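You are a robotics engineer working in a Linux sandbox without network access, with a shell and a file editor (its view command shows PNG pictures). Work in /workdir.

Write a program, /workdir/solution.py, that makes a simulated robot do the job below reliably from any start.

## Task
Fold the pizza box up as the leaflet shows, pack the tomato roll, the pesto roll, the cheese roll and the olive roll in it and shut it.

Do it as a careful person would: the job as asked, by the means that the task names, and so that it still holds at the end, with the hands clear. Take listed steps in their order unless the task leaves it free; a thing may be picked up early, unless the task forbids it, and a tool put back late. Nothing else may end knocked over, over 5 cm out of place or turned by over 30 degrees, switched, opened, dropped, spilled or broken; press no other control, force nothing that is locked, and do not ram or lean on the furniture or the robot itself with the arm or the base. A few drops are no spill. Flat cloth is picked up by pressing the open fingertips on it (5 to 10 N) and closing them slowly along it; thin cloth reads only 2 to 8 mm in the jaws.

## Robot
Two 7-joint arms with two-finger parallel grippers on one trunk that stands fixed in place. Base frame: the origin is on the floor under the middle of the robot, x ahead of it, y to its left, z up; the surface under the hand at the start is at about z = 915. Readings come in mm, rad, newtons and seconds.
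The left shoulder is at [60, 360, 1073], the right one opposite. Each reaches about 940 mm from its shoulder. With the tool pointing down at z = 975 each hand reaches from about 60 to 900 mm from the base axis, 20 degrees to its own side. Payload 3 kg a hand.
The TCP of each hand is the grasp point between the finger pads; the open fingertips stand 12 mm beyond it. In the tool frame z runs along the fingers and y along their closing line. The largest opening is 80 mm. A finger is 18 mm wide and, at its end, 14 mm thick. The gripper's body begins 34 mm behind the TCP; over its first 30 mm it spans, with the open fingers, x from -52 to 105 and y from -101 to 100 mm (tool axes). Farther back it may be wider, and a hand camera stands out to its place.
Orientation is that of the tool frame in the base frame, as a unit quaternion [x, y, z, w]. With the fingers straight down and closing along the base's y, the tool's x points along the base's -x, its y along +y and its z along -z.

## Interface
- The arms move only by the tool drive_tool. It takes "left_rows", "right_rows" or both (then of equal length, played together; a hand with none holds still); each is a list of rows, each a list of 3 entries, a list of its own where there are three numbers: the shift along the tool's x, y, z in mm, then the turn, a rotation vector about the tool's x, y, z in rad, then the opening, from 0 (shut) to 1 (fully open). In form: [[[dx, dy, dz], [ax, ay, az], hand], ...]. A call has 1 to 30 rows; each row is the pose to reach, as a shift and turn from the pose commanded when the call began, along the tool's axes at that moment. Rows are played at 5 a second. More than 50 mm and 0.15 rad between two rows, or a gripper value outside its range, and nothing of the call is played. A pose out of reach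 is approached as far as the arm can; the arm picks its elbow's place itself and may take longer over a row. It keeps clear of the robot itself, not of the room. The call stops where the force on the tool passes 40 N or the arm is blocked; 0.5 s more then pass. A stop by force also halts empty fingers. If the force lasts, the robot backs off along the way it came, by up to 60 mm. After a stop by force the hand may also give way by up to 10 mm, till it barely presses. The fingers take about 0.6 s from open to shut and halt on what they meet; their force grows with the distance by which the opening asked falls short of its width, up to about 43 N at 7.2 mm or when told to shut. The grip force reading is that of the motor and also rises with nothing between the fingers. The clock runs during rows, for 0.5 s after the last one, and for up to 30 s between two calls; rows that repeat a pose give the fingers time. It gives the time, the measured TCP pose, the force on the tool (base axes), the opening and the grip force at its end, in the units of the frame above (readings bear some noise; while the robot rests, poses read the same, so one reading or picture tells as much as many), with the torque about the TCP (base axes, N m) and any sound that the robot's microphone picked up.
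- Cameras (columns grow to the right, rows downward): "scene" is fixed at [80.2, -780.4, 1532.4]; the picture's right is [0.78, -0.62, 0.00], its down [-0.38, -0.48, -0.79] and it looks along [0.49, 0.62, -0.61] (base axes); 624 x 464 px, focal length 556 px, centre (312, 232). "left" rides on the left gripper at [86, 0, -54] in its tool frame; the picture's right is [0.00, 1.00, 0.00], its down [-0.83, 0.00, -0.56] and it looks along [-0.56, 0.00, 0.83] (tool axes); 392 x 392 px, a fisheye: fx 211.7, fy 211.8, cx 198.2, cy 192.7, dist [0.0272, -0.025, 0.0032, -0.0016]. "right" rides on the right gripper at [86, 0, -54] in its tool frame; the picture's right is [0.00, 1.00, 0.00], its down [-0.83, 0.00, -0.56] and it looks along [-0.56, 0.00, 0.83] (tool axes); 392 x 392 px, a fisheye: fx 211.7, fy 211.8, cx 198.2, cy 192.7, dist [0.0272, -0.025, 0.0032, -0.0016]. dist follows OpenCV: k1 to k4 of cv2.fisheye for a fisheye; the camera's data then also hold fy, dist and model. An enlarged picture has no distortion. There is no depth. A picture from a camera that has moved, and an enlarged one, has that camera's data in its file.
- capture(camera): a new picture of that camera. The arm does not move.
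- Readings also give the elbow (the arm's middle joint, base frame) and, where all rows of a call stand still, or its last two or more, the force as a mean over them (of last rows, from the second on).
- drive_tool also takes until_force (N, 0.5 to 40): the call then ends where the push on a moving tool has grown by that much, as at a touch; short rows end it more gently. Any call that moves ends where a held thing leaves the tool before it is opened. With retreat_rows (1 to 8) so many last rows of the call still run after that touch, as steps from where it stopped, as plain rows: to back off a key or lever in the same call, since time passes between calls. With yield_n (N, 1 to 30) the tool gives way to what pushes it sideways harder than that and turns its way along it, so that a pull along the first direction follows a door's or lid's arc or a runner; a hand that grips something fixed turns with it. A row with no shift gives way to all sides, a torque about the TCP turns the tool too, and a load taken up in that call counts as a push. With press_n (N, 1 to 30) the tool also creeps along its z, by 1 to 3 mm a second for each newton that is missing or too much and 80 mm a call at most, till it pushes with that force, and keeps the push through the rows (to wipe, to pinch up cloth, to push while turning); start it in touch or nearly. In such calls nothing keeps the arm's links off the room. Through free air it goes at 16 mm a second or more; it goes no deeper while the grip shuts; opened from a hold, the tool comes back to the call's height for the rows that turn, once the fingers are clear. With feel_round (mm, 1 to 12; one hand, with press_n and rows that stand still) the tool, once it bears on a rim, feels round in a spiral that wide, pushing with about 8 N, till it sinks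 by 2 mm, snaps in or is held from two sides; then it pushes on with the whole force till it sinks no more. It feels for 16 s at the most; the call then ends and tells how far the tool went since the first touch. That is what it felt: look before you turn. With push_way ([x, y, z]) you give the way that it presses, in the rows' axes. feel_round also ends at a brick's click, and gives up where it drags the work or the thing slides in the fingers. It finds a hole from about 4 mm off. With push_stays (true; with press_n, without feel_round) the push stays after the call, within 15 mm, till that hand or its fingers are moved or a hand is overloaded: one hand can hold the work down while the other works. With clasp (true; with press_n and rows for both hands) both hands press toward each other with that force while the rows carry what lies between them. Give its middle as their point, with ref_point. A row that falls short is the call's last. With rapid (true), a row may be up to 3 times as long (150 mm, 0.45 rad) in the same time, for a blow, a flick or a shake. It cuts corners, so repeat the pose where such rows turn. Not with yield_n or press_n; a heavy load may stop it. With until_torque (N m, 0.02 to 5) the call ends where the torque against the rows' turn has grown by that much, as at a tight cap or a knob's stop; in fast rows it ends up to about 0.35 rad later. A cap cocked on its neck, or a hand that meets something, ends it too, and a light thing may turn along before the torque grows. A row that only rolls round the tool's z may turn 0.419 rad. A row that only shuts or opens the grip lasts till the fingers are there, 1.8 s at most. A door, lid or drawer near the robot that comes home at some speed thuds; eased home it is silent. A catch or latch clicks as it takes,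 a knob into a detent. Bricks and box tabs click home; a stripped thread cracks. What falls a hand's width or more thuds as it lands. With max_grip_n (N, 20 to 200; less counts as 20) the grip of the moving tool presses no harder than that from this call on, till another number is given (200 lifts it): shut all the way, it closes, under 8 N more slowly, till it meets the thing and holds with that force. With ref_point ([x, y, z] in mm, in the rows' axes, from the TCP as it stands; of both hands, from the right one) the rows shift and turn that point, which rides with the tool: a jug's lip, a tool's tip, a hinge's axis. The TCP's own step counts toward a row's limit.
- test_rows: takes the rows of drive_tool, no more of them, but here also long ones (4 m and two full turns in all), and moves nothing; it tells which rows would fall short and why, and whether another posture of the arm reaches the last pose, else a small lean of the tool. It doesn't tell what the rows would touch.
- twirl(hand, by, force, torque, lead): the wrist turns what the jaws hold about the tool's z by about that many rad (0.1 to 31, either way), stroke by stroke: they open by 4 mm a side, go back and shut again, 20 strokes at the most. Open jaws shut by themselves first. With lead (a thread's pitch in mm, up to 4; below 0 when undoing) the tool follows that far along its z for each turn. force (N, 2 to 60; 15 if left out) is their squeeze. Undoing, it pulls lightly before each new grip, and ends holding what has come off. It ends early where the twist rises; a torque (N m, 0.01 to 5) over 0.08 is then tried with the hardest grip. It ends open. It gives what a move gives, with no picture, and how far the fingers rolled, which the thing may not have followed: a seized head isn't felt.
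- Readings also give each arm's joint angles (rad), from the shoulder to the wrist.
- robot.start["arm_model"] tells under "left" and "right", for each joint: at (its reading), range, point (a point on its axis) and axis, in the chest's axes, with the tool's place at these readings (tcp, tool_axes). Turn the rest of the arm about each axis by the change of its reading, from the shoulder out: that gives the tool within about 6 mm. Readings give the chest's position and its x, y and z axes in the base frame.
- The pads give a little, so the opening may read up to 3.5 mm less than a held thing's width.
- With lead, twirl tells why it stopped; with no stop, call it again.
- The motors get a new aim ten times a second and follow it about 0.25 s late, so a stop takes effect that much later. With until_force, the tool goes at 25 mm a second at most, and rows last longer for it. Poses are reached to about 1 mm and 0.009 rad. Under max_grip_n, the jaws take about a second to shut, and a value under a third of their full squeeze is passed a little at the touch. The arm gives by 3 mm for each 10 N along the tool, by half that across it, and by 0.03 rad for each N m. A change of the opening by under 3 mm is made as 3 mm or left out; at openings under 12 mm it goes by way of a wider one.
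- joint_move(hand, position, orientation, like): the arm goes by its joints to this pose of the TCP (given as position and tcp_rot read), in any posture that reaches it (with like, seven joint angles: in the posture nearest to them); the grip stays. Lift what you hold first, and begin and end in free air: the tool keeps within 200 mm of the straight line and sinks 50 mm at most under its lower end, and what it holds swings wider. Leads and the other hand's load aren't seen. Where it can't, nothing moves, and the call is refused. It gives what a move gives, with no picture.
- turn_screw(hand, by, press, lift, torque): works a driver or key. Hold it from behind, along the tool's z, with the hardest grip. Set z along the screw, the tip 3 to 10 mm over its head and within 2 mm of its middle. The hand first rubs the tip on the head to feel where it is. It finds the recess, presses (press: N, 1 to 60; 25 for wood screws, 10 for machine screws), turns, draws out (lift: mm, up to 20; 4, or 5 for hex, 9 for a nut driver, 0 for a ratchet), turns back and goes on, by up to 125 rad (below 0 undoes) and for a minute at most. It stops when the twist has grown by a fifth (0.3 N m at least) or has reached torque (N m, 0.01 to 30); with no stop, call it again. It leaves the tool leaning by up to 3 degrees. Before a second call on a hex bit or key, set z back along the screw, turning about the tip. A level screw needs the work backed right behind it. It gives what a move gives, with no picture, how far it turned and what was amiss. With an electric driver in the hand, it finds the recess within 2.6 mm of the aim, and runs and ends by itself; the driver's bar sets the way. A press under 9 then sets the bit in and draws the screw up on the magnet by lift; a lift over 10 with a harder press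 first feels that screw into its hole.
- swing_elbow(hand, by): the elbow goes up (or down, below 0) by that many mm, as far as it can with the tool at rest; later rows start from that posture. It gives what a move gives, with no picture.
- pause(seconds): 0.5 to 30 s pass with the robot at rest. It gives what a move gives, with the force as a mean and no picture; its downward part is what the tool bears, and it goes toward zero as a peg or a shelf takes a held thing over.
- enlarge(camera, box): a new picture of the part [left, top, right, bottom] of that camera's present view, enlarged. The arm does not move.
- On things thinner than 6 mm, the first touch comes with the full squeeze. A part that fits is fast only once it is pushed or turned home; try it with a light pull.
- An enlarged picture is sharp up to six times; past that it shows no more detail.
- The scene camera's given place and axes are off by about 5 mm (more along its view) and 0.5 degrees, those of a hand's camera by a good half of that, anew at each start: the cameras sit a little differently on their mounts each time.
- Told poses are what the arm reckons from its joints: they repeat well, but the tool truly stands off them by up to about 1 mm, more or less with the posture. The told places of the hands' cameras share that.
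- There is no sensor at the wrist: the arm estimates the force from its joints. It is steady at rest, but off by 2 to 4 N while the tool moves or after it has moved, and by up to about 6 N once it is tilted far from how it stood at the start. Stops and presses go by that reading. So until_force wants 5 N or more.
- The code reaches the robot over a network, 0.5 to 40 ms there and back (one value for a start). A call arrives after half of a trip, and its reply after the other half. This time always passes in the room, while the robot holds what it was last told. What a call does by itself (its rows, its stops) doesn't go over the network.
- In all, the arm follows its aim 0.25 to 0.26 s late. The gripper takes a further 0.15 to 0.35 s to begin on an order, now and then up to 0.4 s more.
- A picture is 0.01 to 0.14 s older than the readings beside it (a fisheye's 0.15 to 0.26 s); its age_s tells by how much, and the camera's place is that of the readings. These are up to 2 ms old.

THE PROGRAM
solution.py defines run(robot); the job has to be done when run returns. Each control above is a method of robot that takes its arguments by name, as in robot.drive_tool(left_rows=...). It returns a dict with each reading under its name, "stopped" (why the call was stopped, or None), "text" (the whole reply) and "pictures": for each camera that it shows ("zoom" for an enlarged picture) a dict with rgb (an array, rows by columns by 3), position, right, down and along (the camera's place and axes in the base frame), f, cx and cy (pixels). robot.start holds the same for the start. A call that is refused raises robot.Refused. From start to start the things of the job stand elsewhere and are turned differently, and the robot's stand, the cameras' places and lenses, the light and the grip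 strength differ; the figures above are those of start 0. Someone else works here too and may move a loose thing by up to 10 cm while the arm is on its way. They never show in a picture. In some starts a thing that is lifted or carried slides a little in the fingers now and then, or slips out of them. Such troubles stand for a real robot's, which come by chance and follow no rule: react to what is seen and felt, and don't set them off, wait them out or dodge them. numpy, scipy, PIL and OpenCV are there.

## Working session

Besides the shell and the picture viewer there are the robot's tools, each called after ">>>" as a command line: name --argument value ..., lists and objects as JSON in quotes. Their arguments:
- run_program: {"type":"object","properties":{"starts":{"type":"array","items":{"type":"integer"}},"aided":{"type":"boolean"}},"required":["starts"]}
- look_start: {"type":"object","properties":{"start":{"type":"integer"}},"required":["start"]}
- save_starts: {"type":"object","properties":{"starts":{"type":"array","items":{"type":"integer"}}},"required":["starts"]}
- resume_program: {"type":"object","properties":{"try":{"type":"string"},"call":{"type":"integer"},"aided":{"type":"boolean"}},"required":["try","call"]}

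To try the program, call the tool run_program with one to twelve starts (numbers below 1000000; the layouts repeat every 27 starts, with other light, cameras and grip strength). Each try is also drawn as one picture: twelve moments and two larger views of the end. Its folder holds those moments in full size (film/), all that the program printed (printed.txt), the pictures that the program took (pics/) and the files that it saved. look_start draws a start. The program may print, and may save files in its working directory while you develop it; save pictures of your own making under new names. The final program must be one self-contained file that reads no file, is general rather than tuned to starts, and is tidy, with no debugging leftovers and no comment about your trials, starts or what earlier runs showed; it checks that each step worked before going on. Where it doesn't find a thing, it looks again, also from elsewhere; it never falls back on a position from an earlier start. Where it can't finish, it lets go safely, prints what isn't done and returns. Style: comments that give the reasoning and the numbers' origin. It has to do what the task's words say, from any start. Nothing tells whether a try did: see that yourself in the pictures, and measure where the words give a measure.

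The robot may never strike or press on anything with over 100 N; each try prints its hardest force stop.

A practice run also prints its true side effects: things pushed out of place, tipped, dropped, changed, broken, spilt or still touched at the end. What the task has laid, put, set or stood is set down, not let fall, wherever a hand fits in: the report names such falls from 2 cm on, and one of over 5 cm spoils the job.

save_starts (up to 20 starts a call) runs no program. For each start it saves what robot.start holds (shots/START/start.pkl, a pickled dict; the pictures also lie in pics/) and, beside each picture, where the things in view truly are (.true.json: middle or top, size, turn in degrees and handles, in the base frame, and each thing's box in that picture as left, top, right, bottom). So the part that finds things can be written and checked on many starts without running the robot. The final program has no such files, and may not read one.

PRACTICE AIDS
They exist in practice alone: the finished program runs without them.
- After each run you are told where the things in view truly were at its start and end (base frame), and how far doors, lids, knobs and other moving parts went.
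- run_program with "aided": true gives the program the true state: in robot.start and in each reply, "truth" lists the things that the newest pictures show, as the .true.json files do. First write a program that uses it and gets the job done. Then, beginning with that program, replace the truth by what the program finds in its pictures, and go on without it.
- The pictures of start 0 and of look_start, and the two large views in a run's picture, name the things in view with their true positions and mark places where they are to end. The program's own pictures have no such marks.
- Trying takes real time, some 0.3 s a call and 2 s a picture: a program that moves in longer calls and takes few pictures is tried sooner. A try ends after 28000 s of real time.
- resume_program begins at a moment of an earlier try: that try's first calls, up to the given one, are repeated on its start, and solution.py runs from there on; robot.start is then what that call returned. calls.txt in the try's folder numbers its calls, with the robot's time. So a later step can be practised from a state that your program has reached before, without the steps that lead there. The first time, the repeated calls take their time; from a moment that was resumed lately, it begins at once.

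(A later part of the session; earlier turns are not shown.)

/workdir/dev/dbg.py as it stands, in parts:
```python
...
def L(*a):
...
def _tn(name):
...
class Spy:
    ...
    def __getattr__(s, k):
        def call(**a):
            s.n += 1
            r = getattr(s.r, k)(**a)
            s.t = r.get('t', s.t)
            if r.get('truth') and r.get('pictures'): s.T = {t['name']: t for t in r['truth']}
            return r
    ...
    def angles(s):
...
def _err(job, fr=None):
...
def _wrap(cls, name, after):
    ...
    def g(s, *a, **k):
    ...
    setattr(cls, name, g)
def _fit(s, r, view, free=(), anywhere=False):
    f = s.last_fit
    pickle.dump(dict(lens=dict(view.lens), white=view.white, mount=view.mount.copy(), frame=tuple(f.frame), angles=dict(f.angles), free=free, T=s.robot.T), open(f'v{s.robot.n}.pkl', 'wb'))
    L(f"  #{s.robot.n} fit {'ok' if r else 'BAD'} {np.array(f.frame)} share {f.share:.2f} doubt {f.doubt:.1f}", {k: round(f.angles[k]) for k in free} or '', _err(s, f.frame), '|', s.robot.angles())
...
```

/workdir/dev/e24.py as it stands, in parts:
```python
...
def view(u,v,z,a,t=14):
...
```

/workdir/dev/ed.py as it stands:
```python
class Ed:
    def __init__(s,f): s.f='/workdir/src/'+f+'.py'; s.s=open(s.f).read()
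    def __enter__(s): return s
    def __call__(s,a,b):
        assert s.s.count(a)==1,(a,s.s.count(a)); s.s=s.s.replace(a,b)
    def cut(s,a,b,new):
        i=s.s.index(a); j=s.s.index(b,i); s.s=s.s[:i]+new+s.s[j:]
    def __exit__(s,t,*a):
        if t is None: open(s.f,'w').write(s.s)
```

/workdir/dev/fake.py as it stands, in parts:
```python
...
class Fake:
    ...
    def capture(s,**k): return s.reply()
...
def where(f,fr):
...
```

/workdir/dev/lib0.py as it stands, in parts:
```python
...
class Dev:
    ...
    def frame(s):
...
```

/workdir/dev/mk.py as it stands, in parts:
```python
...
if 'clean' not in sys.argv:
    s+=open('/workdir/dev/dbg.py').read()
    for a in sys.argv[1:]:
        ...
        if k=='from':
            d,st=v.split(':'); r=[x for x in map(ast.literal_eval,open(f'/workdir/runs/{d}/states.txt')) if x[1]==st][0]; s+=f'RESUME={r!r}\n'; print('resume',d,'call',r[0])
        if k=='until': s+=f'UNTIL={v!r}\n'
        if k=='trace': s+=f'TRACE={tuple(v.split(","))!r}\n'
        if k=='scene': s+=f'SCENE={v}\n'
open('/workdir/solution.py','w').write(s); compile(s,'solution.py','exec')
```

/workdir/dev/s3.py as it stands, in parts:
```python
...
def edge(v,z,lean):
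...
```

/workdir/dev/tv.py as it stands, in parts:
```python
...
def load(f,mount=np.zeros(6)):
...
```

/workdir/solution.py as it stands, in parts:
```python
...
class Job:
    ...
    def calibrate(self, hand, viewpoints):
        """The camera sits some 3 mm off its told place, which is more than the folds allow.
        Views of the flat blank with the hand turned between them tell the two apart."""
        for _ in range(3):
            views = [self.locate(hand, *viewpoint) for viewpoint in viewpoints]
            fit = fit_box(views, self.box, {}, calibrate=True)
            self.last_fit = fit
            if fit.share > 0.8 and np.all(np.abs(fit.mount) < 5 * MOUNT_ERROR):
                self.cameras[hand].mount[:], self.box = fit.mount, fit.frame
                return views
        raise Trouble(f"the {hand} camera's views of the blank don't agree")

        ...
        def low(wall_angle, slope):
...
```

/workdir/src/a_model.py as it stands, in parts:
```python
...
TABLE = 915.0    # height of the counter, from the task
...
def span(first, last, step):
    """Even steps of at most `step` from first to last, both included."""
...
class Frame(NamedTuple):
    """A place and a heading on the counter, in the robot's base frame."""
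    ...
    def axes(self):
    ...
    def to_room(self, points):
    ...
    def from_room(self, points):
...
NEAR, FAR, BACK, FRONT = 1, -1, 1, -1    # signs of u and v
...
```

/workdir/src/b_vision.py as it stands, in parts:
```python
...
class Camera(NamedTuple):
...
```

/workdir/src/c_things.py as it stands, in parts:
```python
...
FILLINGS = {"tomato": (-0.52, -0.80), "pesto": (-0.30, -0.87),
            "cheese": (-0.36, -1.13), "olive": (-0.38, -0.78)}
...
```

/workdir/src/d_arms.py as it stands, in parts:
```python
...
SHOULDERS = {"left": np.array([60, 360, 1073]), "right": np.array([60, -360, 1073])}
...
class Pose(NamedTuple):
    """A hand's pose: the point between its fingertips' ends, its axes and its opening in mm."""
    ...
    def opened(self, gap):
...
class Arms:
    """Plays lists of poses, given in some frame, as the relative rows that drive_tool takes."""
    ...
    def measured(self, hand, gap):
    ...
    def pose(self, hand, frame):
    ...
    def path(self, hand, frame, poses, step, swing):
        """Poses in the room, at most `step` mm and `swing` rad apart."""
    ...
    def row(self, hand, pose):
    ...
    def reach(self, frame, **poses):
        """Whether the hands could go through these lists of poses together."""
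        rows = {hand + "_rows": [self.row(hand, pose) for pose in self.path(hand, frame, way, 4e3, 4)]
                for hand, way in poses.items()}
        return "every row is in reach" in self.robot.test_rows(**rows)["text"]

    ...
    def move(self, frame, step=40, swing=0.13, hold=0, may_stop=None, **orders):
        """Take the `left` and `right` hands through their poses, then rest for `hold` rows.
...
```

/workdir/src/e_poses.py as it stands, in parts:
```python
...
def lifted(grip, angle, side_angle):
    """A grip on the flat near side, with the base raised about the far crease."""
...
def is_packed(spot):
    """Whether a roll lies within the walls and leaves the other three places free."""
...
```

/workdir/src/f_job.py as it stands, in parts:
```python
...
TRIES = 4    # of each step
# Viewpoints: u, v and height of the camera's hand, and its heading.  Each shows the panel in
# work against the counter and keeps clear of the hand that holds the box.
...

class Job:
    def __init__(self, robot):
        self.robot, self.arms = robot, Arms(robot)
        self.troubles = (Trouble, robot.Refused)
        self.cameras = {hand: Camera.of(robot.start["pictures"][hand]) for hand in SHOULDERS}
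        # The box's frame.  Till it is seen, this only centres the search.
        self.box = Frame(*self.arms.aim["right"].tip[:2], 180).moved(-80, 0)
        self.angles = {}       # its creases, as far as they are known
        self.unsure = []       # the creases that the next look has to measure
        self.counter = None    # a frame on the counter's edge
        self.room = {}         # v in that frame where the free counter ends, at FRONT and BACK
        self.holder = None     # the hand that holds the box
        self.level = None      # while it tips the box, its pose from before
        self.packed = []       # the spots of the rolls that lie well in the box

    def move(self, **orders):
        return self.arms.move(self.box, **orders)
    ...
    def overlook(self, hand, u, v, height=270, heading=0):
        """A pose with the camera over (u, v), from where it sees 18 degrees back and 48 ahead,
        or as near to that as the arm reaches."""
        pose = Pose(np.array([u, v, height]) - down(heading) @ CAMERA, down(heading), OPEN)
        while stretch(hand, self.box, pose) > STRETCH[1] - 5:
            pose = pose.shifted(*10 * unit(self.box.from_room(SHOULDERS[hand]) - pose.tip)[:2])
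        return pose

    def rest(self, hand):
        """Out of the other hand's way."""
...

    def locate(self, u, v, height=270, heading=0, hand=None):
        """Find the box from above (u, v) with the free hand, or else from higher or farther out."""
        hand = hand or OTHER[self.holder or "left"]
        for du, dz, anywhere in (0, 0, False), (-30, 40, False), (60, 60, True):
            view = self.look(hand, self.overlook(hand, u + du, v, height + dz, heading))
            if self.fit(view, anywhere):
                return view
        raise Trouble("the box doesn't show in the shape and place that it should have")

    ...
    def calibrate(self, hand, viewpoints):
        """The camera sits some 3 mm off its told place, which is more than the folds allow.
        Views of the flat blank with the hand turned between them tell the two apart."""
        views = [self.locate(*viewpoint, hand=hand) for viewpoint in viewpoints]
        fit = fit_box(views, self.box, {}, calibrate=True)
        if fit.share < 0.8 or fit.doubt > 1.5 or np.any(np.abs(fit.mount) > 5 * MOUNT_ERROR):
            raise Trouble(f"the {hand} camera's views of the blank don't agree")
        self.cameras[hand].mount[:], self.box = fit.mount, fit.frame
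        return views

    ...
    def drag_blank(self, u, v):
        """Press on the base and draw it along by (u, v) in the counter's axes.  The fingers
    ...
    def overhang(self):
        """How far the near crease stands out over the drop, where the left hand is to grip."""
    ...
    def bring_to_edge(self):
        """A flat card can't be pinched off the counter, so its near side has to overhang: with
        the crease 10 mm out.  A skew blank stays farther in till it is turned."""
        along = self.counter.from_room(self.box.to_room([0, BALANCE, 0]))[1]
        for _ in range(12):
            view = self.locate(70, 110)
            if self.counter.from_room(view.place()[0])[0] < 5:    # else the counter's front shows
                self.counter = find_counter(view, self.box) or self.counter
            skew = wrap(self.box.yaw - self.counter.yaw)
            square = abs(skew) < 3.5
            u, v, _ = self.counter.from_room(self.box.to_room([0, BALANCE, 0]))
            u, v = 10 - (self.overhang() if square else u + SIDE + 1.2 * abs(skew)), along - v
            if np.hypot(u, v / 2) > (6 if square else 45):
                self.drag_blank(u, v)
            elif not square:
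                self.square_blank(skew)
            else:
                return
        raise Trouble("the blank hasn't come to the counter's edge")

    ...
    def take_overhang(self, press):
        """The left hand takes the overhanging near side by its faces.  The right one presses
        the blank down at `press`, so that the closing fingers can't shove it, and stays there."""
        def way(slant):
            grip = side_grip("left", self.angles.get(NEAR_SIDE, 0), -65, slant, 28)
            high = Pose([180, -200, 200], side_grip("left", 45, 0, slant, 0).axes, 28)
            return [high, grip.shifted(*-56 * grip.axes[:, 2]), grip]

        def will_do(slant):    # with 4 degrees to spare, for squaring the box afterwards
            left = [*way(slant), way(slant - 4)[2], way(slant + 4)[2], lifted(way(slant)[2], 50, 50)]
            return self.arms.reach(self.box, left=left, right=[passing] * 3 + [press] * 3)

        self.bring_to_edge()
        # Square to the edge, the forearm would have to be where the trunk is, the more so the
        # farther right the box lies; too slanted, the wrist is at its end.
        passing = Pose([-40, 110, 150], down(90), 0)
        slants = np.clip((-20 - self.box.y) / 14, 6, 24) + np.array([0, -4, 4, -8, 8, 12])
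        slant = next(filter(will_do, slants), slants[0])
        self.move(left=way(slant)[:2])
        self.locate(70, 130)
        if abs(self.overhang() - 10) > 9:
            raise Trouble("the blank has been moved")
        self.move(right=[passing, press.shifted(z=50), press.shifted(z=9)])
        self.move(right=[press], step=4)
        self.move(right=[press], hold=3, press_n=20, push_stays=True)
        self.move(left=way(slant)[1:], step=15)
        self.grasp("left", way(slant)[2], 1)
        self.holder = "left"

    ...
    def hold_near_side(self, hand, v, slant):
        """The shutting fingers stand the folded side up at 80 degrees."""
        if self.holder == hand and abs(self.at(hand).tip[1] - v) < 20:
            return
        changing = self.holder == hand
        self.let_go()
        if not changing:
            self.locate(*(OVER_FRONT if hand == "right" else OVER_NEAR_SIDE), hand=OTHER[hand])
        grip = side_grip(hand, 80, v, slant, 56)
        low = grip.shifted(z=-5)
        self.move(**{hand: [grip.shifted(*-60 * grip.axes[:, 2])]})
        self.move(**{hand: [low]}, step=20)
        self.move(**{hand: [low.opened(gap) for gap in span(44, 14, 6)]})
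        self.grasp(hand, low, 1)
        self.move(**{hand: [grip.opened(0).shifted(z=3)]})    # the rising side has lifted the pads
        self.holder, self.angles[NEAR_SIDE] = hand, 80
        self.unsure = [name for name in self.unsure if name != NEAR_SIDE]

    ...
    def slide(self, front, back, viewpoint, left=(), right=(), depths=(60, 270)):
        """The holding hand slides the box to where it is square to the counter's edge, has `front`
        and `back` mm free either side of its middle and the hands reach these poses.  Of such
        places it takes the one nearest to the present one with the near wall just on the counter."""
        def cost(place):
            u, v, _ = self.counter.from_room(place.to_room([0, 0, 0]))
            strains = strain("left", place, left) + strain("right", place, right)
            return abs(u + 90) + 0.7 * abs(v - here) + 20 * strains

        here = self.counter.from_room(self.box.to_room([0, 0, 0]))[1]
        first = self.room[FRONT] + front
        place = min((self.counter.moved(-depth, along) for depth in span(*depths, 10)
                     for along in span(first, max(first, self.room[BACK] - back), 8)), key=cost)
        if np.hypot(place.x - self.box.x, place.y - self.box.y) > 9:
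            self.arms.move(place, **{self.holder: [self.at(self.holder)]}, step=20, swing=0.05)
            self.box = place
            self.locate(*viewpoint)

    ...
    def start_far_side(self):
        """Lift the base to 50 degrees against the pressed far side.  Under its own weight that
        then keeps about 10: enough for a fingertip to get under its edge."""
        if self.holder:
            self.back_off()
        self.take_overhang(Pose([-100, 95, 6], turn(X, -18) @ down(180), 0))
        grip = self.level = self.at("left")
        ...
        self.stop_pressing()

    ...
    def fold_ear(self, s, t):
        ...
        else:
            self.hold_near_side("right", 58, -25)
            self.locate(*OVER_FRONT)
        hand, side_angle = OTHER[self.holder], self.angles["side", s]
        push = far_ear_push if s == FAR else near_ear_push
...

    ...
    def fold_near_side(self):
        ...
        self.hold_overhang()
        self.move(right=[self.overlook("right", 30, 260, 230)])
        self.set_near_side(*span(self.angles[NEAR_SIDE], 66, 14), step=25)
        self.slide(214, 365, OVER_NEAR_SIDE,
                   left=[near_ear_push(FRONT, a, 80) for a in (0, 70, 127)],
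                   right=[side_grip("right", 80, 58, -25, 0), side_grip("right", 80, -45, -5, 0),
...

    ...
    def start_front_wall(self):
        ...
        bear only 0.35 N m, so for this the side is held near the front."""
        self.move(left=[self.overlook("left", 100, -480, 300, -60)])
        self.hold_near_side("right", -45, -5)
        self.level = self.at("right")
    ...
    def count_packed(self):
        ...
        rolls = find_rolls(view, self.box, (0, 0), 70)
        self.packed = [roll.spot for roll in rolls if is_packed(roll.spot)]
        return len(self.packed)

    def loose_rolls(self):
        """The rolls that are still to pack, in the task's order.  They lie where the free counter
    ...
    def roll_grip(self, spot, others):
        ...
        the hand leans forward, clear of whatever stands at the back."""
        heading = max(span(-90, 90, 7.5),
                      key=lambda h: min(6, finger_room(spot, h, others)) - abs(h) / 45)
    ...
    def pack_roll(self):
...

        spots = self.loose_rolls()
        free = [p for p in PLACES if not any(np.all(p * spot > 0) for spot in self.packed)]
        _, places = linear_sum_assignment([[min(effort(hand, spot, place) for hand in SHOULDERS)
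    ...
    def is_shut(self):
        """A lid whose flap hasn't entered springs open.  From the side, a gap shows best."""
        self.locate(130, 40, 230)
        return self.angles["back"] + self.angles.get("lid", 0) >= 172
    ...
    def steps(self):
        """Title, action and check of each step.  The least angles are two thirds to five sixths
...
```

```bash
cd /workdir && python3 - <<'E'
exec(open('/workdir/dev/ed.py').read())
with Ed('d_arms') as e:
    e('''        rows = {hand + "_rows": [self.row(hand, pose) for pose in self.path(hand, frame, way, 4e3, 4)]
                for hand, way in poses.items()}
''','''        rows = {hand + "_rows": [self.row(hand, p) for p in self.path(hand, frame, way, 4000, 4)]
                for hand, way in poses.items()}
''')
with Ed('f_job') as e:
    e.cut("# Viewpoints: u, v","\n\nclass Job",'''# Viewpoints: the hand, its camera's u and v, its height and its heading.  Each shows the panel
# in work against the counter and keeps clear of the hand that holds the box.
OVER_BLANK = ("right", 70, 120, 270, 0)
OVER_FAR_SIDE = ("right", 0, 110, 225, 30)
OVER_NEAR_SIDE = ("right", 80, 170, 225, 0)
OVER_FRONT = ("left", 50, -170, 230, -30)
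OVER_BACK = ("right", 60, 200, 250, 30)
OVER_LID = ("right", 70, 240, 260, 20)
OVER_RAISED_LID = ("right", 120, 180, 340, 0)
OVER_INSIDE = ("right", 60, 20, 280, 0)
''')
    e('''    def locate(self, u, v, height=270, heading=0, hand=None):
        """Find the box from above (u, v) with the free hand, or else from higher or farther out."""
        hand = hand or OTHER[self.holder or "left"]
''','''    def locate(self, hand, u, v, height, heading):
        """Find the box from that viewpoint, or else from higher up or farther out."""
''')
    e("self.locate(*viewpoint, hand=hand) for","self.locate(hand, *viewpoint) for")
    e("view = self.locate(70, 110)","view = self.locate(*OVER_BLANK)")
    e("self.locate(70, 130)","self.locate(*OVER_BLANK)")
    e("self.locate(130, 40, 230)",'self.locate("right", 130, 40, 260, 0)')
    e("self.locate(*(OVER_FRONT if hand == \"right\" else OVER_NEAR_SIDE), hand=OTHER[hand])","self.locate(*(OVER_FRONT if hand == \"right\" else OVER_NEAR_SIDE))")
    e('''            left = [*way(slant), way(slant - 4)[2], way(slant + 4)[2], lifted(way(slant)[2], 50, 50)]
            return self.arms.reach(self.box, left=left, right=[passing] * 3 + [press] * 3)

        self.bring_to_edge()
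''','''            left = way(slant) + way(slant - 4)[2:] + way(slant + 4)[2:]
            return self.arms.reach(self.box, left=[*left, lifted(left[2], 50, 50)],
                                   right=[passing] * 3 + [press] * 3)

        self.rest("left")
        self.bring_to_edge()
''')
    e('''        """The holding hand slides the box to where it is square to the counter's edge, has `front`
        and `back` mm free either side of its middle and the hands reach these poses.  Of such
        places it takes the one nearest to the present one with the near wall just on the counter."""''',
'''        """The holding hand slides the box to where it is square to the counter's edge, has `front`
        and `back` mm free either side of its middle and the hands reach these poses.  Of such
        places it takes the nearest one that has the near wall just on the counter."""''')
    e("then keeps about 10: enough for a fingertip to get under its edge.","then keeps about 10: enough for a fingertip to take its edge along.")
    e('''        self.move(right=[self.overlook("right", 30, 260, 230)])
''','''        aside = ("right", 30, 260, 230, 0)
        self.move(right=[self.overlook(*aside)])
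''')
    e("self.slide(214, 365, OVER_NEAR_SIDE,\n                   left=","self.slide(214, 365, aside, left=")
    e('''        self.move(left=[self.overlook("left", 100, -480, 300, -60)])
''','''        self.hold_near_side("right", 58, -25)
        self.move(left=[self.overlook("left", 100, -480, 300, -60)])
''')
    e('''        self.packed = []       # the spots of the rolls that lie well in the box
''','''        self.packed = []       # the spots of the rolls that lie well in the box
        self.astray = []       # and of those that lie elsewhere in it
''')
    e('''        self.packed = [roll.spot for roll in rolls if is_packed(roll.spot)]
''','''        self.packed = [roll.spot for roll in rolls if is_packed(roll.spot)]
        self.astray = [roll.spot for roll in rolls if not is_packed(roll.spot)]
''')
    e("spots = self.loose_rolls()\n","spots = self.astray or self.loose_rolls()\n")
    e("max(span(-90, 90, 7.5),","max(span(-97.5, 60, 7.5),")
    e('''        """A pose with the camera over (u, v), from where it sees 18 degrees back and 48 ahead,
        or as near to that as the arm reaches."""''','''        """A pose with the camera over (u, v), from where it sees 18 degrees back and 48 ahead,
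        or as near to that as the arm reaches."""''')
s=open('dev/mk.py').read().replace("'e_job'","'e_poses','f_job'")
s=s.replace("if x[1]==st][0]","if st in x[1]][0]").replace("d,st=v.split(':')","d,st=v.replace('+',' ').split(':')").replace("s+=f'UNTIL={v!r}\\n'","s+=f'UNTIL={v.replace(chr(43),chr(32))!r}\\n'")
s=s.replace("        if k=='scene'","        if k=='extra': s+=open(f'/workdir/dev/{v}.py').read()\n        if k=='scene'")
open('dev/mk.py','w').write(s)
s=open('dev/dbg.py').read()
s=s[:s.index('def _fit(')]+'''_fits = []
_fit_box = fit_box
def fit_box(*a, **k):
    f = _fit_box(*a, **k); _fits.append(f); return f
_jfit = Job.fit
def _fit(s, view, anywhere=False):
    _fits.clear(); free = list(s.unsure); before = (tuple(s.box), dict(s.angles)); r = _jfit(s, view, anywhere)
    f = next((f for f in _fits if f.frame is s.box), None) or max(_fits, key=lambda f: f.share)
    pickle.dump(dict(lens=dict(view.lens), white=view.white, mount=view.mount.copy(), frame=tuple(f.frame), angles=dict(f.angles), free=free, before=before, T=s.robot.T), open(f'v{s.robot.n}.pkl', 'wb'))
    sh = lambda k: k if isinstance(k, str) else k[0] + ''.join('+' if x > 0 else '-' for x in k[1:])
    L(f"  #{s.robot.n} fit {'ok' if r else 'BAD'} {np.array(f.frame)} share {f.share:.2f} doubt {f.doubt:.1f}", *[f"{sh(k)}:{f.angles[k]:.0f}/{s.robot.T.get(_tn(k), {}).get('now', '')}" for k in free], _err(s, f.frame), '|', s.robot.angles())
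    return r
Job.fit = _fit
_wrap(Job, 'calibrate', lambda s, r, h, v: L('  calib', h, s.cameras[h].mount, f'share {_fits[-1].share:.2f}', _err(s)))
_wrap(Job, 'ear_is_square', lambda s, r, k: L('  ear', k, s.angles['ear', k, 1], 'true', s.robot.T.get(_tn(('ear', k, 1)), {}).get('now')))
_wrap(Job, 'measure_room', lambda s, r: L('  room', *[s.counter.to_room([0, s.room[w], 0])[1].round() for w in (FRONT, BACK)], 'counter', np.array(s.counter)))
_wrap(Job, 'slide', lambda s, r, *a, **k: L('  at', np.array(s.box), 'depth', -s.counter.from_room([s.box.x, s.box.y, TABLE])[0].round()))
_wrap(Job, 'count_packed', lambda s, r: L('  packed', np.array(s.packed).tolist(), 'astray', np.array(s.astray).tolist()))
_wrap(Job, 'loose_rolls', lambda s, r: L('  loose', np.round(r).tolist(), 'true', [s.box.from_room(s.robot.T[k + ' roll']['centre']).round().tolist() for k in FILLINGS if k + ' roll' in s.robot.T]))
_wrap(Arms, 'reach', lambda s, r, *a, **k: r or L('  reach no:', s.robot.last['text'][:200].replace('\\n', ' ')))
_print = print
def print(*a):
    L('!!', *a); _print(' '.join(map(str, a))[:170])
_mv = Arms.move
def _move(s, frame, **k):
    hs = [h for h in SHOULDERS if h in k]; aim = {h: k[h][-1] for h in hs}
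    who = [f for f in traceback.extract_stack() if f.name not in ('move', '_move')][-1]
    try: return _mv(s, frame, **k)
    finally:
        r = s.reading; o = []
        for h in hs:
            m = frame.from_room(s.measured(h, 0).tip)
            o.append(f"{h[0].upper()} {m} e {m - aim[h].tip} F {frame.axes.T @ r[h + '_ft_force']} w {r[h + '_gripper_width']} g {r[h + '_grip_force']}")
        x = [l for l in r['text'].split('\\n') if l.startswith('heard') or 'reach' in l]
        L(f"    {'M' if x else 'm'}{s.robot.n} {who.name}:{who.lineno} t{r['t']:.0f}", *o, ('STOP ' + r['stopped'][:110]) if r['stopped'] else '', x or '')
        if TRACE and who.name in TRACE:
            s.robot.capture(camera='scene'); L('      >', s.robot.angles())
Arms.move = _move
TRACE = (); RESUME = None; UNTIL = None; SCENE = False
_att = Job.attempt; _steps = Job.steps; _init = Job.__init__; _sf = open('states.txt', 'w')
class _Until(Exception): pass
def _attempt(job, title, action, check):
    st = {k: (tuple(v) if isinstance(v, Frame) else v) for k, v in job.__dict__.items() if k in ('box', 'counter', 'angles', 'unsure', 'room', 'holder', 'packed', 'astray')}
    st['cameras'] = {h: tuple(c) for h, c in job.cameras.items()}
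    st['aim'] = {h: tuple(p) for h, p in job.arms.aim.items()}; st['clicks'] = job.arms.clicks
    st['start'] = {k: v for k, v in job.robot.start.items() if k.endswith(('_position', '_tcp_rot', 'angles'))}
    _sf.write(repr((job.robot.n, title, base64.b64encode(pickle.dumps(st)).decode())) + '\\n'); _sf.flush()
    if UNTIL and UNTIL in title: raise _Until
    L(f'== {title} call {job.robot.n} t {job.robot.t:.0f}')
    _att(job, title, action, check)
    if SCENE: job.robot.capture(camera='scene'); L('  end', job.robot.angles(), _err(job))
def _jsteps(job):
    st = _steps(job)
    return st[[s[0] for s in st].index(RESUME[1]):] if RESUME else st
def _jinit(job, robot):
    _init(job, robot)
    if RESUME:
        st = pickle.loads(base64.b64decode(RESUME[2])); robot.start.update(st.pop('start'))
        job.arms.reading = robot.last; job.arms.aim = {h: Pose(*p) for h, p in st.pop('aim').items()}; job.arms.clicks = st.pop('clicks')
        job.__dict__.update(st); job.cameras = {h: Camera(*c) for h, c in job.cameras.items()}; job.box = Frame(*job.box); job.counter = job.counter and Frame(*job.counter)
Job.attempt = _attempt; Job.steps = _jsteps; Job.__init__ = _jinit
_run = run
def run(robot):
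    spy = Spy(robot, RESUME[0] if RESUME else 0)
    if RESUME:
        spy.start = dict(spy.pause(seconds=0.5)); spy.start['pictures'] = {h: {'rgb': np.zeros((392, 392, 3))} for h in SHOULDERS}
    try: _run(spy)
    except _Until: pass
    except Exception as e:
        print('CRASH', repr(e)[:120], [f'{f.name}:{f.lineno}' for f in traceback.extract_tb(e.__traceback__)][-4:]); L(traceback.format_exc())
    spy.capture(camera='scene'); L('  end t', spy.t, spy.angles())
'''
s=s.replace("s.t = r.get('t', s.t)","s.t = r.get('t', s.t); s.last = r")
open('dev/dbg.py','w').write(s)
E
cat > dev/dry2.py <<'E'
# dry2.py [all] START[,dy] ... : kinematic dry run of the real program (vision stubbed)
import sys,os,json,traceback; sys.path.insert(0,'/workdir/dev'); from fake import *
XE={0:435,1:585,2:585,3:385,4:435,5:535,6:285,7:535,8:585,9:535,10:485,11:385,12:535,13:585}
src=''.join(open(f'/workdir/src/{f}.py').read().rstrip('\n')+'\n\n\n' for f in('a_model','b_vision','c_things','d_arms','e_poses','f_job'))
every='all' in sys.argv; LIM=float(os.environ.get('G',20))
for a in [a for a in sys.argv[1:] if a!='all']:
    n=int(a.split(',')[0]); dy=int(a.split(',')[1]) if ',' in a else 0; T={}
    for c in('scene','left','right'):
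        for t in json.load(open(f'/workdir/shots/{n}/pics/000_{c}.true.json'))['things']: T[t['name']]=t
    b=T['pizza box']; B=(b['centre'][0],b['centre'][1]+dy,b['yaw']); rolls=np.array([T[k+' roll']['centre'][:2] for k in('tomato','pesto','cheese','olive')])+[0,dy]; xe=XE[n]
    G={}; exec(src,G); f=Fake(n,B,xe); J=G['Job']; Fr=G['Frame']; tinedge=rolls[:,1].min()-60; print('start',a,B,xe)
    def survey(s): s.box=Fr(*B); s.counter=Fr(xe,B[1],180); [s.locate('right',*v) for v in[(70,30,280,-10),(0,170,280,80),(90,130,280,0)]]
    J.survey=survey
    def fit(s,*a,**k): s.unsure=[]; return True
    J.fit=fit; G['View']=lambda *a: None; G['gauge_ear']=lambda *a: 88
    J.calibrate=lambda s,h,vs: [s.locate(h,*v) for v in vs]
    G['free_run']=lambda v,c,st,w: c.from_room([xe,tinedge if w<0 else tinedge-640,915])[1]
    def bte(s):
        s.locate(*G['OVER_BLANK'])
        if abs(s.overhang()-10)>1: s.drag_blank(30,0); s.box=Fr(xe+76.5,B[1],180); s.locate(*G['OVER_BLANK'])
    J.bring_to_edge=bte
    def grasp(s,h,p,t): s.move(**{h:[p.opened(0)]},hold=3); s.arms.clicks+=2
    J.grasp=grasp; G['Arms'].squeeze=lambda s,h: 3; G['Arms'].reach=lambda s,*a,**k: True
    R=[np.r_[p,915] for p in rolls]
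    G['find_rolls']=lambda v,fr,ar,reach: [G['Roll'](fr.from_room(p)[:2],np.array(h)) for p,h in zip(R,G['FILLINGS'].values()) if np.abs(fr.from_room(p)[:2]-ar).max()<reach]
    cr=J.carry_roll
    def carry(s,h,src_,tg):
        cr(s,h,src_,tg); i=np.argmin([np.linalg.norm(s.box.from_room(p)[:2]-src_.tip[:2]) for p in R]); R[i]=s.box.to_room(tg.tip*[1,1,0])
        st=[round(G['stretch'](h,s.box,p)) for p in(src_,tg)]
        if h=='right' or max(st)>700: print('   roll',i,h,tg.tip[:2],st)
    J.carry_roll=carry
    dt=f.drive_tool
    def dt2(**k):
        r=dt(**k); g,err,lim,low=f.res; st=[x for x in traceback.extract_stack() if x.name not in('move','look','locate','dt2','rest','stands')][-1]
        ss={h:G['stretch'](h,Fr(0,0,0),job.arms.pose(h,Fr(0,0,0))) for h in('left','right')}
        if every or g[0]<LIM or max(err.values())>1 or min(low.values())<5 or min(ss.values())<222: print('  ',cur[:22],st.name,f.rep,f'stretch {min(ss.values()):.0f}' if min(ss.values())<222 else '',where(f,job.box) if os.environ.get('W') else '')
        return r
    f.drive_tool=dt2; sl=J.slide; moves=[]
    def sl2(s,*a,**k):
        b=s.box; sl(s,*a,**k)
        if b is not s.box: moves.append(f'{cur.split()[-2][:4]}{cur.split()[-1][:4]}:{s.box.x-xe:.0f},{s.box.y:.0f}')
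    J.slide=sl2; job=J(f)
    for cur,act,chk in job.steps():
        act(); job.level=None
        assert not chk or chk(),cur
    print('   t',round(f.t),*moves)
E
python3 dev/mk.py; awk 'length>100{print FILENAME":"FNR": "length}' src/*.py; nproc; for n in 0 1 6 8; do python3 dev/dry2.py $n > /tmp/d$n.txt 2>&1 & done; wait; cat /tmp/d{0,1,6,8}.txt
```

```text
2
start 0 (628.0, -220.0, 174.0) 435
   square the far back ea pinch_back_ear gap 15 L6R5 r: lim 0.84 j4 low 56  
   square the far back ea pinch_back_ear gap 13 L6R5 r: lim 0.85 j4 low 56  
   square the far back ea pinch_back_ear gap 15 L6R5 r: lim 0.85 j4 low 56  
   t 567 nearside:90,-218 backwall:90,-156
start 1 (725.0, -241.0, -167.0) 585
   square the far back ea pinch_back_ear gap 18 L6R5 r: lim 1.07 j4 low 56  
   square the far back ea pinch_back_ear gap 16 L6R5 r: lim 1.04 j4 low 56  
   square the far back ea pinch_back_ear gap 18 L6R5 r: lim 1.07 j4 low 56  
   t 574 farside:76,-213 nearside:90,-213 wallover:90,-197 backwall:60,-98 nearwing:90,-98 boxdown:60,-83
start 6 (534.0, -223.0, 176.0) 285
   square the far back ea pinch_back_ear gap 16 L6R5 r: lim 0.60 j4 low 56  
   square the far back ea pinch_back_ear gap 14 L6R5 r: lim 0.62 j4 low 56  
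   square the far back ea pinch_back_ear gap 16 L6R5 r: lim 0.61 j4 low 56  
   t 584 farside:76,-205 nearside:240,-205 wallover:210,-205 backear:170,-205 backwall:110,-90 nearwing:240,-90 theflap:90,-90
start 8 (728.0, -338.0, -165.0) 585
   square the far back ea pinch_back_ear gap 15 L6R5 r: lim 1.07 j4 low 56  
   square the far back ea pinch_back_ear gap 13 L6R5 r: lim 1.06 j4 low 56  
   square the far back ea pinch_back_ear gap 15 L6R5 r: lim 1.08 j4 low 56  
   roll 0 right [-33.  33.] [676, 541]
   roll 1 left [ 33. -33.] [666, 703]
   roll 2 right [33. 33.] [605, 477]
   roll 3 right [-33. -33.] [655, 554]
   t 576 nearside:70,-312 wallover:60,-240 backear:90,-239 backwall:60,-243 nearwing:90,-243 boxdown:60,-235
```

>>> run_program --starts '[1,6,7,8]' --aided true

```text
start 1: the program ran to its end; ended at 317 s after 178 calls; force stops 0; side effects: none; picture: runs/054_start1/film.png
truly, at the start (base frame, mm): pizza box middle [725.0, -241.0, 916.0], turned -167.0 degrees; tomato roll middle [766.0, 122.0, 929.0], turned -95.0 degrees; pizza box inside top [725.0, -242.0, 918.0], turned -167.0 degrees; pesto roll middle [774.0, 206.0, 929.0], turned -25.0 degrees; cheese roll middle [682.0, 130.0, 929.0], turned 45.0 degrees; olive roll middle [690.0, 213.0, 929.0], turned 115.0 degrees; pizza box right front ear middle [591.0, -152.0, 916.0], turned to -0.0 degrees (shut 90.0, open 0.0); pizza box right side middle [617.0, -266.0, 916.0], turned to 0.0 degrees (shut 90.0, open 0.0); small baking tin middle [728.0, 168.0, 920.0], turned -95.0 degrees; pizza box front wall middle [699.0, -128.0, 916.0], turned to -0.0 degrees (shut 90.0, open 0.0); pizza box wall top middle [692.0, -101.0, 916.0], turned to -0.0 degrees (shut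 90.0, open 0.0); pizza box inner wall middle [686.0, -75.0, 916.0], turned to 0.0 degrees (shut 90.0, open 0.0); pizza box right back ear middle [644.0, -378.0, 916.0], turned to 0.0 degrees (shut 90.0, open 0.0); toaster browning dial middle [877.0, 110.0, 953.0], turned to 100.0 degrees (shut 0.0, open 250.0); pizza box left front ear middle [806.0, -101.0, 916.0], turned to -0.0 degrees (shut 90.0, open 0.0); pizza box back wall middle [751.0, -353.0, 916.0], turned to -0.0 degrees (shut 90.0, open 0.0)
truly, at the end (base frame, mm): pizza box middle [686.0, -196.0, 917.0], turned -180.0 degrees; tomato roll middle [766.0, 122.0, 929.0], turned -95.0 degrees; pizza box inside top [686.0, -198.0, 918.0], turned -180.0 degrees; pesto roll middle [774.0, 206.0, 929.0], turned -25.0 degrees; cheese roll middle [682.0, 130.0, 929.0], turned 45.0 degrees; olive roll middle [690.0, 213.0, 929.0], turned 115.0 degrees; pizza box right front ear middle [612.0, -104.0, 952.0], turned to 82.7 degrees (shut 90.0, open 0.0); pizza box right side middle [587.0, -196.0, 937.0], turned to 57.7 degrees (shut 90.0, open 0.0); pizza box inner wall middle [686.0, -91.0, 974.0], turned to 42.2 degrees (shut 90.0, open 0.0); pizza box right back ear middle [608.0, -295.0, 950.0], turned to 67.5 degrees (shut 90.0, open 0.0); pizza box wall top middle [686.0, -73.0, 956.0], turned to 49.7 degrees (shut 90.0, open 0.0); small baking tin middle [728.0, 168.0, 920.0], turned -95.0 degrees; pizza box front wall middle [686.0, -88.0, 934.0], turned to 47.8 degrees (shut 90.0, open 0.0); pizza box left front ear middle [751.0, -101.0, 946.0], turned to 75.5 degrees (shut 90.0, open 0.0); pizza box back wall middle [687.0, -312.0, 917.0], turned to -0.0 degrees (shut 90.0, open 0.0); pizza box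 left back ear middle [754.0, -294.0, 946.0], turned to 68.2 degrees (shut 90.0, open 0.0)
truly, parts that move: pizza box right front ear turns from 90 (shut) to 0 (open) degrees: -0 at the start, -0 to 125.6 on the way, 82.7 at the end; pizza box right side turns from 90 (shut) to 0 (open) degrees: 0 at the start, -0.2 to 97.7 on the way, 57.7 at the end; pizza box front wall turns from 90 (shut) to 0 (open) degrees: -0 at the start, -0 to 90.6 on the way, 47.8 at the end; pizza box wall top turns from 90 (shut) to 0 (open) degrees: -0 at the start, -0 to 97.3 on the way, 49.7 at the end; pizza box inner wall turns from 90 (shut) to 0 (open) degrees: 0 at the start, 0 to 89.8 on the way, 42.2 at the end; pizza box right back ear turns from 90 (shut) to 0 (open) degrees: 0 at the start, 0 to 122.5 on the way, 67.5 at the end; toaster browning dial turns from 0 (shut) to 250 (open) degrees: 100 at the start, 100 to 100 on the way, 100 at the end; pizza box left front ear turns from 90 (shut) to 0 (open) degrees: -0 at the start, -0.1 to 130.6 on the way, 75.5 at the end
roll the front wall over: the left hand has shut to 14.0 mm on 3 layers of card
Gave up, as the left hand can't reach its pose.  Not done: roll the front wall over; seat the tabs; square the near back ear; square the far back ear; raise the back wall

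start 6: the program ran to its end; ended at 239 s after 119 calls; force stops 1, the hardest at 40 N; side effects: left cabinet door is still touched; picture: runs/054_start6/film.png
truly, at the start (base frame, mm): pizza box middle [534.0, -223.0, 916.0], turned 176.0 degrees; tomato roll middle [368.0, 130.0, 929.0], turned -180.0 degrees; pizza box inside top [534.0, -224.0, 918.0], turned 176.0 degrees; pesto roll middle [452.0, 131.0, 929.0], turned -110.0 degrees; cheese roll middle [368.0, 214.0, 929.0], turned -40.0 degrees; olive roll middle [452.0, 215.0, 929.0], turned 30.0 degrees; toaster lever middle [686.0, 90.0, 1041.0], slid to -0.0 (shut 0.0, open 76.0); pizza box front wall middle [542.0, -107.0, 916.0], turned to -0.0 degrees (shut 90.0, open 0.0); pizza box left front ear middle [653.0, -114.0, 916.0], turned to -0.0 degrees (shut 90.0, open 0.0); pizza box wall top middle [544.0, -80.0, 916.0], turned to -0.0 degrees (shut 90.0, open 0.0); pizza box left side middle [644.0, -231.0, 916.0], turned to 0.0 degrees (shut 90.0, open 0.0); pizza box inner wall middle [547.0, -53.0, 916.0], turned to 0.0 degrees (shut 90.0, open 0.0); kitchen scale tare button middle [576.0, 227.0, 934.0], slid to -0.0 (shut 0.0, open 2.0); toaster cancel button middle [580.0, 120.0, 953.0], slid to -0.0 (shut 0.0, open 2.0); kitchen scale middle [660.0, 285.0, 924.0], turned -88.0 degrees; toaster middle [717.0, 90.0, 1010.0], turned -90.0 degrees
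truly, at the end (base frame, mm): pizza box middle [531.0, -219.0, 917.0], turned 179.0 degrees; tomato roll middle [368.0, 130.0, 929.0], turned -180.0 degrees; pizza box inside top [531.0, -221.0, 918.0], turned 179.0 degrees; pesto roll middle [452.0, 131.0, 929.0], turned -110.0 degrees; cheese roll middle [368.0, 214.0, 929.0], turned -40.0 degrees; olive roll middle [452.0, 215.0, 929.0], turned 30.0 degrees; pizza box left back ear middle [596.0, -317.0, 946.0], turned to 71.4 degrees (shut 90.0, open 0.0); pizza box right back ear middle [447.0, -313.0, 951.0], turned to 73.0 degrees (shut 90.0, open 0.0); toaster lever middle [686.0, 90.0, 1041.0], slid to -0.0 (shut 0.0, open 76.0); pizza box back wall middle [528.0, -335.0, 917.0], turned to -0.1 degrees (shut 90.0, open 0.0); pizza box lid middle [526.0, -445.0, 916.0], turned to 0.0 degrees (shut 90.0, open 0.0); pizza box left lid wing middle [626.0, -451.0, 921.0], turned to 12.9 degrees (shut 90.0, open 0.0); pizza box left side middle [623.0, -221.0, 940.0], turned to 75.5 degrees (shut 90.0, open 0.0); pizza box right lid wing middle [425.0, -446.0, 917.0], turned to 0.1 degrees (shut 90.0, open 0.0); kitchen scale tare button middle [576.0, 227.0, 934.0], slid to -0.0 (shut 0.0, open 2.0); pizza box right side middle [429.0, -217.0, 935.0], turned to 50.9 degrees (shut 90.0, open 0.0)
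truly, parts that move: toaster lever slides from 0 (shut) to 76 (open) mm: -0 at the start, -0 to -0 on the way, -0 at the end; pizza box front wall turns from 90 (shut) to 0 (open) degrees: -0 at the start, -0 to 0.3 on the way, 0.2 at the end; pizza box left front ear turns from 90 (shut) to 0 (open) degrees: -0 at the start, -1.7 to 127.9 on the way, 70.6 at the end; pizza box wall top turns from 90 (shut) to 0 (open) degrees: -0 at the start, -0 to -0 on the way, -0 at the end; pizza box left side turns from 90 (shut) to 0 (open) degrees: 0 at the start, 0 to 135.7 on the way, 75.5 at the end; pizza box inner wall turns from 90 (shut) to 0 (open) degrees: 0 at the start, 0 to 0 on the way, -0 at the end; kitchen scale tare button slides from 0 (shut) to 2 (open) mm: -0 at the start, -0 to -0 on the way, -0 at the end; toaster cancel button slides from 0 (shut) to 2 (open) mm: -0 at the start, -0 to -0 on the way, -0 at the end
fold in the near back ear: the look shows it undone
fold in the near back ear: the look shows it undone
fold in the near back ear: the look shows it undone
fold in the near back ear: the look shows it undone
Gave up, as it has failed 4 times.  Not done: fold in the near back ear; fold in the near front ear; start the front wall; roll the front wall over; seat the tabs; square

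start 7: the program ran to its end; ended at 837 s after 454 calls; force stops 2, the hardest at 60 N; side effects: pizza roll broken; pizza roll broken; picture: runs/054_start7/film.png
truly, at the start (base frame, mm): pizza box middle [715.0, -87.0, 916.0], turned 150.0 degrees; tomato roll middle [666.0, 263.0, 929.0], turned 92.0 degrees; pizza box inside top [714.0, -88.0, 918.0], turned 150.0 degrees; pesto roll middle [670.0, 179.0, 929.0], turned 162.0 degrees; cheese roll middle [750.0, 267.0, 929.0], turned -128.0 degrees; olive roll middle [754.0, 183.0, 929.0], turned -58.0 degrees; pizza box right back ear middle [562.0, -132.0, 916.0], turned to 0.0 degrees (shut 90.0, open 0.0); pizza box right lid wing middle [514.0, -237.0, 916.0], turned to 0.0 degrees (shut 90.0, open 0.0); pizza box back wall middle [658.0, -187.0, 916.0], turned to -0.0 degrees (shut 90.0, open 0.0); pizza box right side middle [618.0, -32.0, 916.0], turned to 0.0 degrees (shut 90.0, open 0.0); pizza box lid middle [603.0, -284.0, 916.0], turned to 0.0 degrees (shut 90.0, open 0.0); pizza box lid flap middle [551.0, -376.0, 916.0], turned to 0.0 degrees (shut 90.0, open 0.0); pizza box left back ear middle [754.0, -241.0, 916.0], turned to 0.0 degrees (shut 90.0, open 0.0); pizza box left lid wing middle [689.0, -336.0, 916.0], turned to 0.0 degrees (shut 90.0, open 0.0); pizza box right front ear middle [676.0, 70.0, 916.0], turned to -0.0 degrees (shut 90.0, open 0.0); small baking tin middle [710.0, 223.0, 920.0], turned 92.0 degrees
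truly, at the end (base frame, mm): pizza box middle [625.0, -59.0, 916.0], turned -179.0 degrees; cheese roll middle [662.0, -27.0, 928.0], turned -179.0 degrees; olive roll middle [595.0, -22.0, 928.0], turned -17.0 degrees; pizza box wall top middle [624.0, 29.0, 965.0], turned to 80.2 degrees (shut 90.0, open 0.0); pizza box lid middle [625.0, -66.0, 962.0], turned to 94.1 degrees (shut 90.0, open 0.0); pizza box right lid wing middle [544.0, -65.0, 943.0], turned to 90.3 degrees (shut 90.0, open 0.0); pizza box front wall middle [624.0, 33.0, 941.0], turned to 89.5 degrees (shut 90.0, open 0.0); pizza box inner wall middle [624.0, 26.0, 942.0], turned to 98.8 degrees (shut 90.0, open 0.0); pizza box right side middle [539.0, -60.0, 941.0], turned to 89.5 degrees (shut 90.0, open 0.0); pizza box back wall middle [627.0, -152.0, 941.0], turned to 87.5 degrees (shut 90.0, open 0.0); pizza box left side middle [712.0, -58.0, 941.0], turned to 89.5 degrees (shut 90.0, open 0.0); small baking tin middle [708.0, 205.0, 920.0], turned 91.0 degrees; toaster browning dial middle [827.0, 210.0, 953.0], turned to 100.0 degrees (shut 0.0, open 250.0); toaster cancel button middle [830.0, 270.0, 953.0], slid to -0.0 (shut 0.0, open 2.0); toaster lever middle [936.0, 240.0, 1041.0], slid to -0.0 (shut 0.0, open 76.0); kitchen scale tare button middle [826.0, 377.0, 934.0], slid to -0.0 (shut 0.0, open 2.0)
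truly, parts that move: pizza box right back ear turns from 90 (shut) to 0 (open) degrees: 0 at the start, 0 to 150.7 on the way, 89.7 at the end; pizza box right lid wing turns from 90 (shut) to 0 (open) degrees: 0 at the start, 0 to 158.2 on the way, 90.3 at the end; pizza box back wall turns from 90 (shut) to 0 (open) degrees: -0 at the start, -5.7 to 90.5 on the way, 87.5 at the end; pizza box right side turns from 90 (shut) to 0 (open) degrees: 0 at the start, -0.3 to 98.1 on the way, 89.5 at the end; pizza box lid turns from 90 (shut) to 0 (open) degrees: 0 at the start, -3.4 to 94.1 on the way, 94.1 at the end; pizza box lid flap turns from 90 (shut) to 0 (open) degrees: 0 at the start, 0 to 103.3 on the way, 85.6 at the end; pizza box left back ear turns from 90 (shut) to 0 (open) degrees: 0 at the start, -0.8 to 152.5 on the way, 89.7 at the end; pizza box left lid wing turns from 90 (shut) to 0 (open) degrees: 0 at the start, 0 to 155.4 on the way, 89.6 at the end
fold in the near back ear: the look shows it undone
pack the pesto roll: the fingers have come up empty
pack the cheese roll: the fingers have come up empty
pack the cheese roll: the fingers have come up empty
shut the lid: stopped in row 16 (right hand): the force on the tool passed its limit at 60 N (the readings are from after the stop); the commanded pose is now the measure
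shut the lid: stopped in row 16 (right hand): the force on the tool passed its limit at 58 N (the readings are from after the stop); the commanded pose is now the measure
shut the lid: the look shows it undone
The box is folded, packed and shut.

start 8: the program ran to its end; ended at 292 s after 157 calls; force stops 0; side effects: none; picture: runs/054_start8/film.png
truly, at the start (base frame, mm): pizza box middle [728.0, -338.0, 916.0], turned -165.0 degrees; tomato roll middle [745.0, -30.0, 929.0], turned -95.0 degrees; pizza box inside top [729.0, -340.0, 918.0], turned -165.0 degrees; pesto roll middle [752.0, 54.0, 929.0], turned -25.0 degrees; cheese roll middle [661.0, -23.0, 929.0], turned 45.0 degrees; olive roll middle [668.0, 61.0, 929.0], turned 115.0 degrees; pizza box right side middle [621.0, -367.0, 916.0], turned to 0.0 degrees (shut 90.0, open 0.0); pizza box right front ear middle [591.0, -253.0, 916.0], turned to -0.0 degrees (shut 90.0, open 0.0); small baking tin middle [706.0, 16.0, 920.0], turned -95.0 degrees; pizza box right back ear middle [652.0, -478.0, 916.0], turned to 0.0 degrees (shut 90.0, open 0.0); pizza box front wall middle [698.0, -226.0, 916.0], turned to -0.0 degrees (shut 90.0, open 0.0); pizza box wall top middle [691.0, -200.0, 916.0], turned to -0.0 degrees (shut 90.0, open 0.0); pizza box inner wall middle [684.0, -174.0, 916.0], turned to 0.0 degrees (shut 90.0, open 0.0); pizza box back wall middle [758.0, -450.0, 916.0], turned to -0.0 degrees (shut 90.0, open 0.0); toaster browning dial middle [877.0, 10.0, 953.0], turned to 100.0 degrees (shut 0.0, open 250.0); pizza box right lid wing middle [691.0, -586.0, 916.0], turned to 0.0 degrees (shut 90.0, open 0.0)
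truly, at the end (base frame, mm): pizza box middle [688.0, -293.0, 917.0], turned 178.0 degrees; tomato roll middle [745.0, -30.0, 929.0], turned -95.0 degrees; pizza box inside top [688.0, -294.0, 918.0], turned 178.0 degrees; pesto roll middle [752.0, 54.0, 929.0], turned -25.0 degrees; cheese roll middle [661.0, -23.0, 929.0], turned 45.0 degrees; olive roll middle [668.0, 61.0, 929.0], turned 115.0 degrees; pizza box right back ear middle [604.0, -388.0, 951.0], turned to 70.0 degrees (shut 90.0, open 0.0); pizza box right side middle [587.0, -290.0, 935.0], turned to 51.2 degrees (shut 90.0, open 0.0); pizza box right front ear middle [611.0, -193.0, 953.0], turned to 71.9 degrees (shut 90.0, open 0.0); small baking tin middle [706.0, 16.0, 920.0], turned -95.0 degrees; pizza box back wall middle [685.0, -408.0, 917.0], turned to -0.0 degrees (shut 90.0, open 0.0); pizza box left back ear middle [753.0, -392.0, 946.0], turned to 71.3 degrees (shut 90.0, open 0.0); pizza box right lid wing middle [581.0, -519.0, 917.0], turned to 0.1 degrees (shut 90.0, open 0.0); pizza box left side middle [781.0, -296.0, 940.0], turned to 76.0 degrees (shut 90.0, open 0.0); pizza box lid middle [682.0, -519.0, 916.0], turned to 0.0 degrees (shut 90.0, open 0.0); pizza box left front ear middle [757.0, -196.0, 946.0], turned to 69.1 degrees (shut 90.0, open 0.0)
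truly, parts that move: pizza box right side turns from 90 (shut) to 0 (open) degrees: 0 at the start, -0.5 to 97.2 on the way, 51.2 at the end; pizza box right front ear turns from 90 (shut) to 0 (open) degrees: -0 at the start, -0 to 122.2 on the way, 71.9 at the end; pizza box right back ear turns from 90 (shut) to 0 (open) degrees: 0 at the start, 0 to 126.1 on the way, 70 at the end; pizza box front wall turns from 90 (shut) to 0 (open) degrees: -0 at the start, -0 to 0.2 on the way, 0.1 at the end; pizza box wall top turns from 90 (shut) to 0 (open) degrees: -0 at the start, -0 to -0 on the way, -0 at the end; pizza box inner wall turns from 90 (shut) to 0 (open) degrees: 0 at the start, 0 to 0 on the way, -0 at the end; pizza box back wall turns from 90 (shut) to 0 (open) degrees: -0 at the start, -0.3 to 7.4 on the way, -0 at the end; toaster browning dial turns from 0 (shut) to 250 (open) degrees: 100 at the start, 100 to 100 on the way, 100 at the end
fold in the near front ear: the look shows it undone
fold in the near front ear: the look shows it undone
fold in the near front ear: the look shows it undone
fold in the near front ear: the look shows it undone
Gave up, as it has failed 4 times.  Not done: fold in the near front ear; start the front wall; roll the front wall over; seat the tabs; square the near back ear; square
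```

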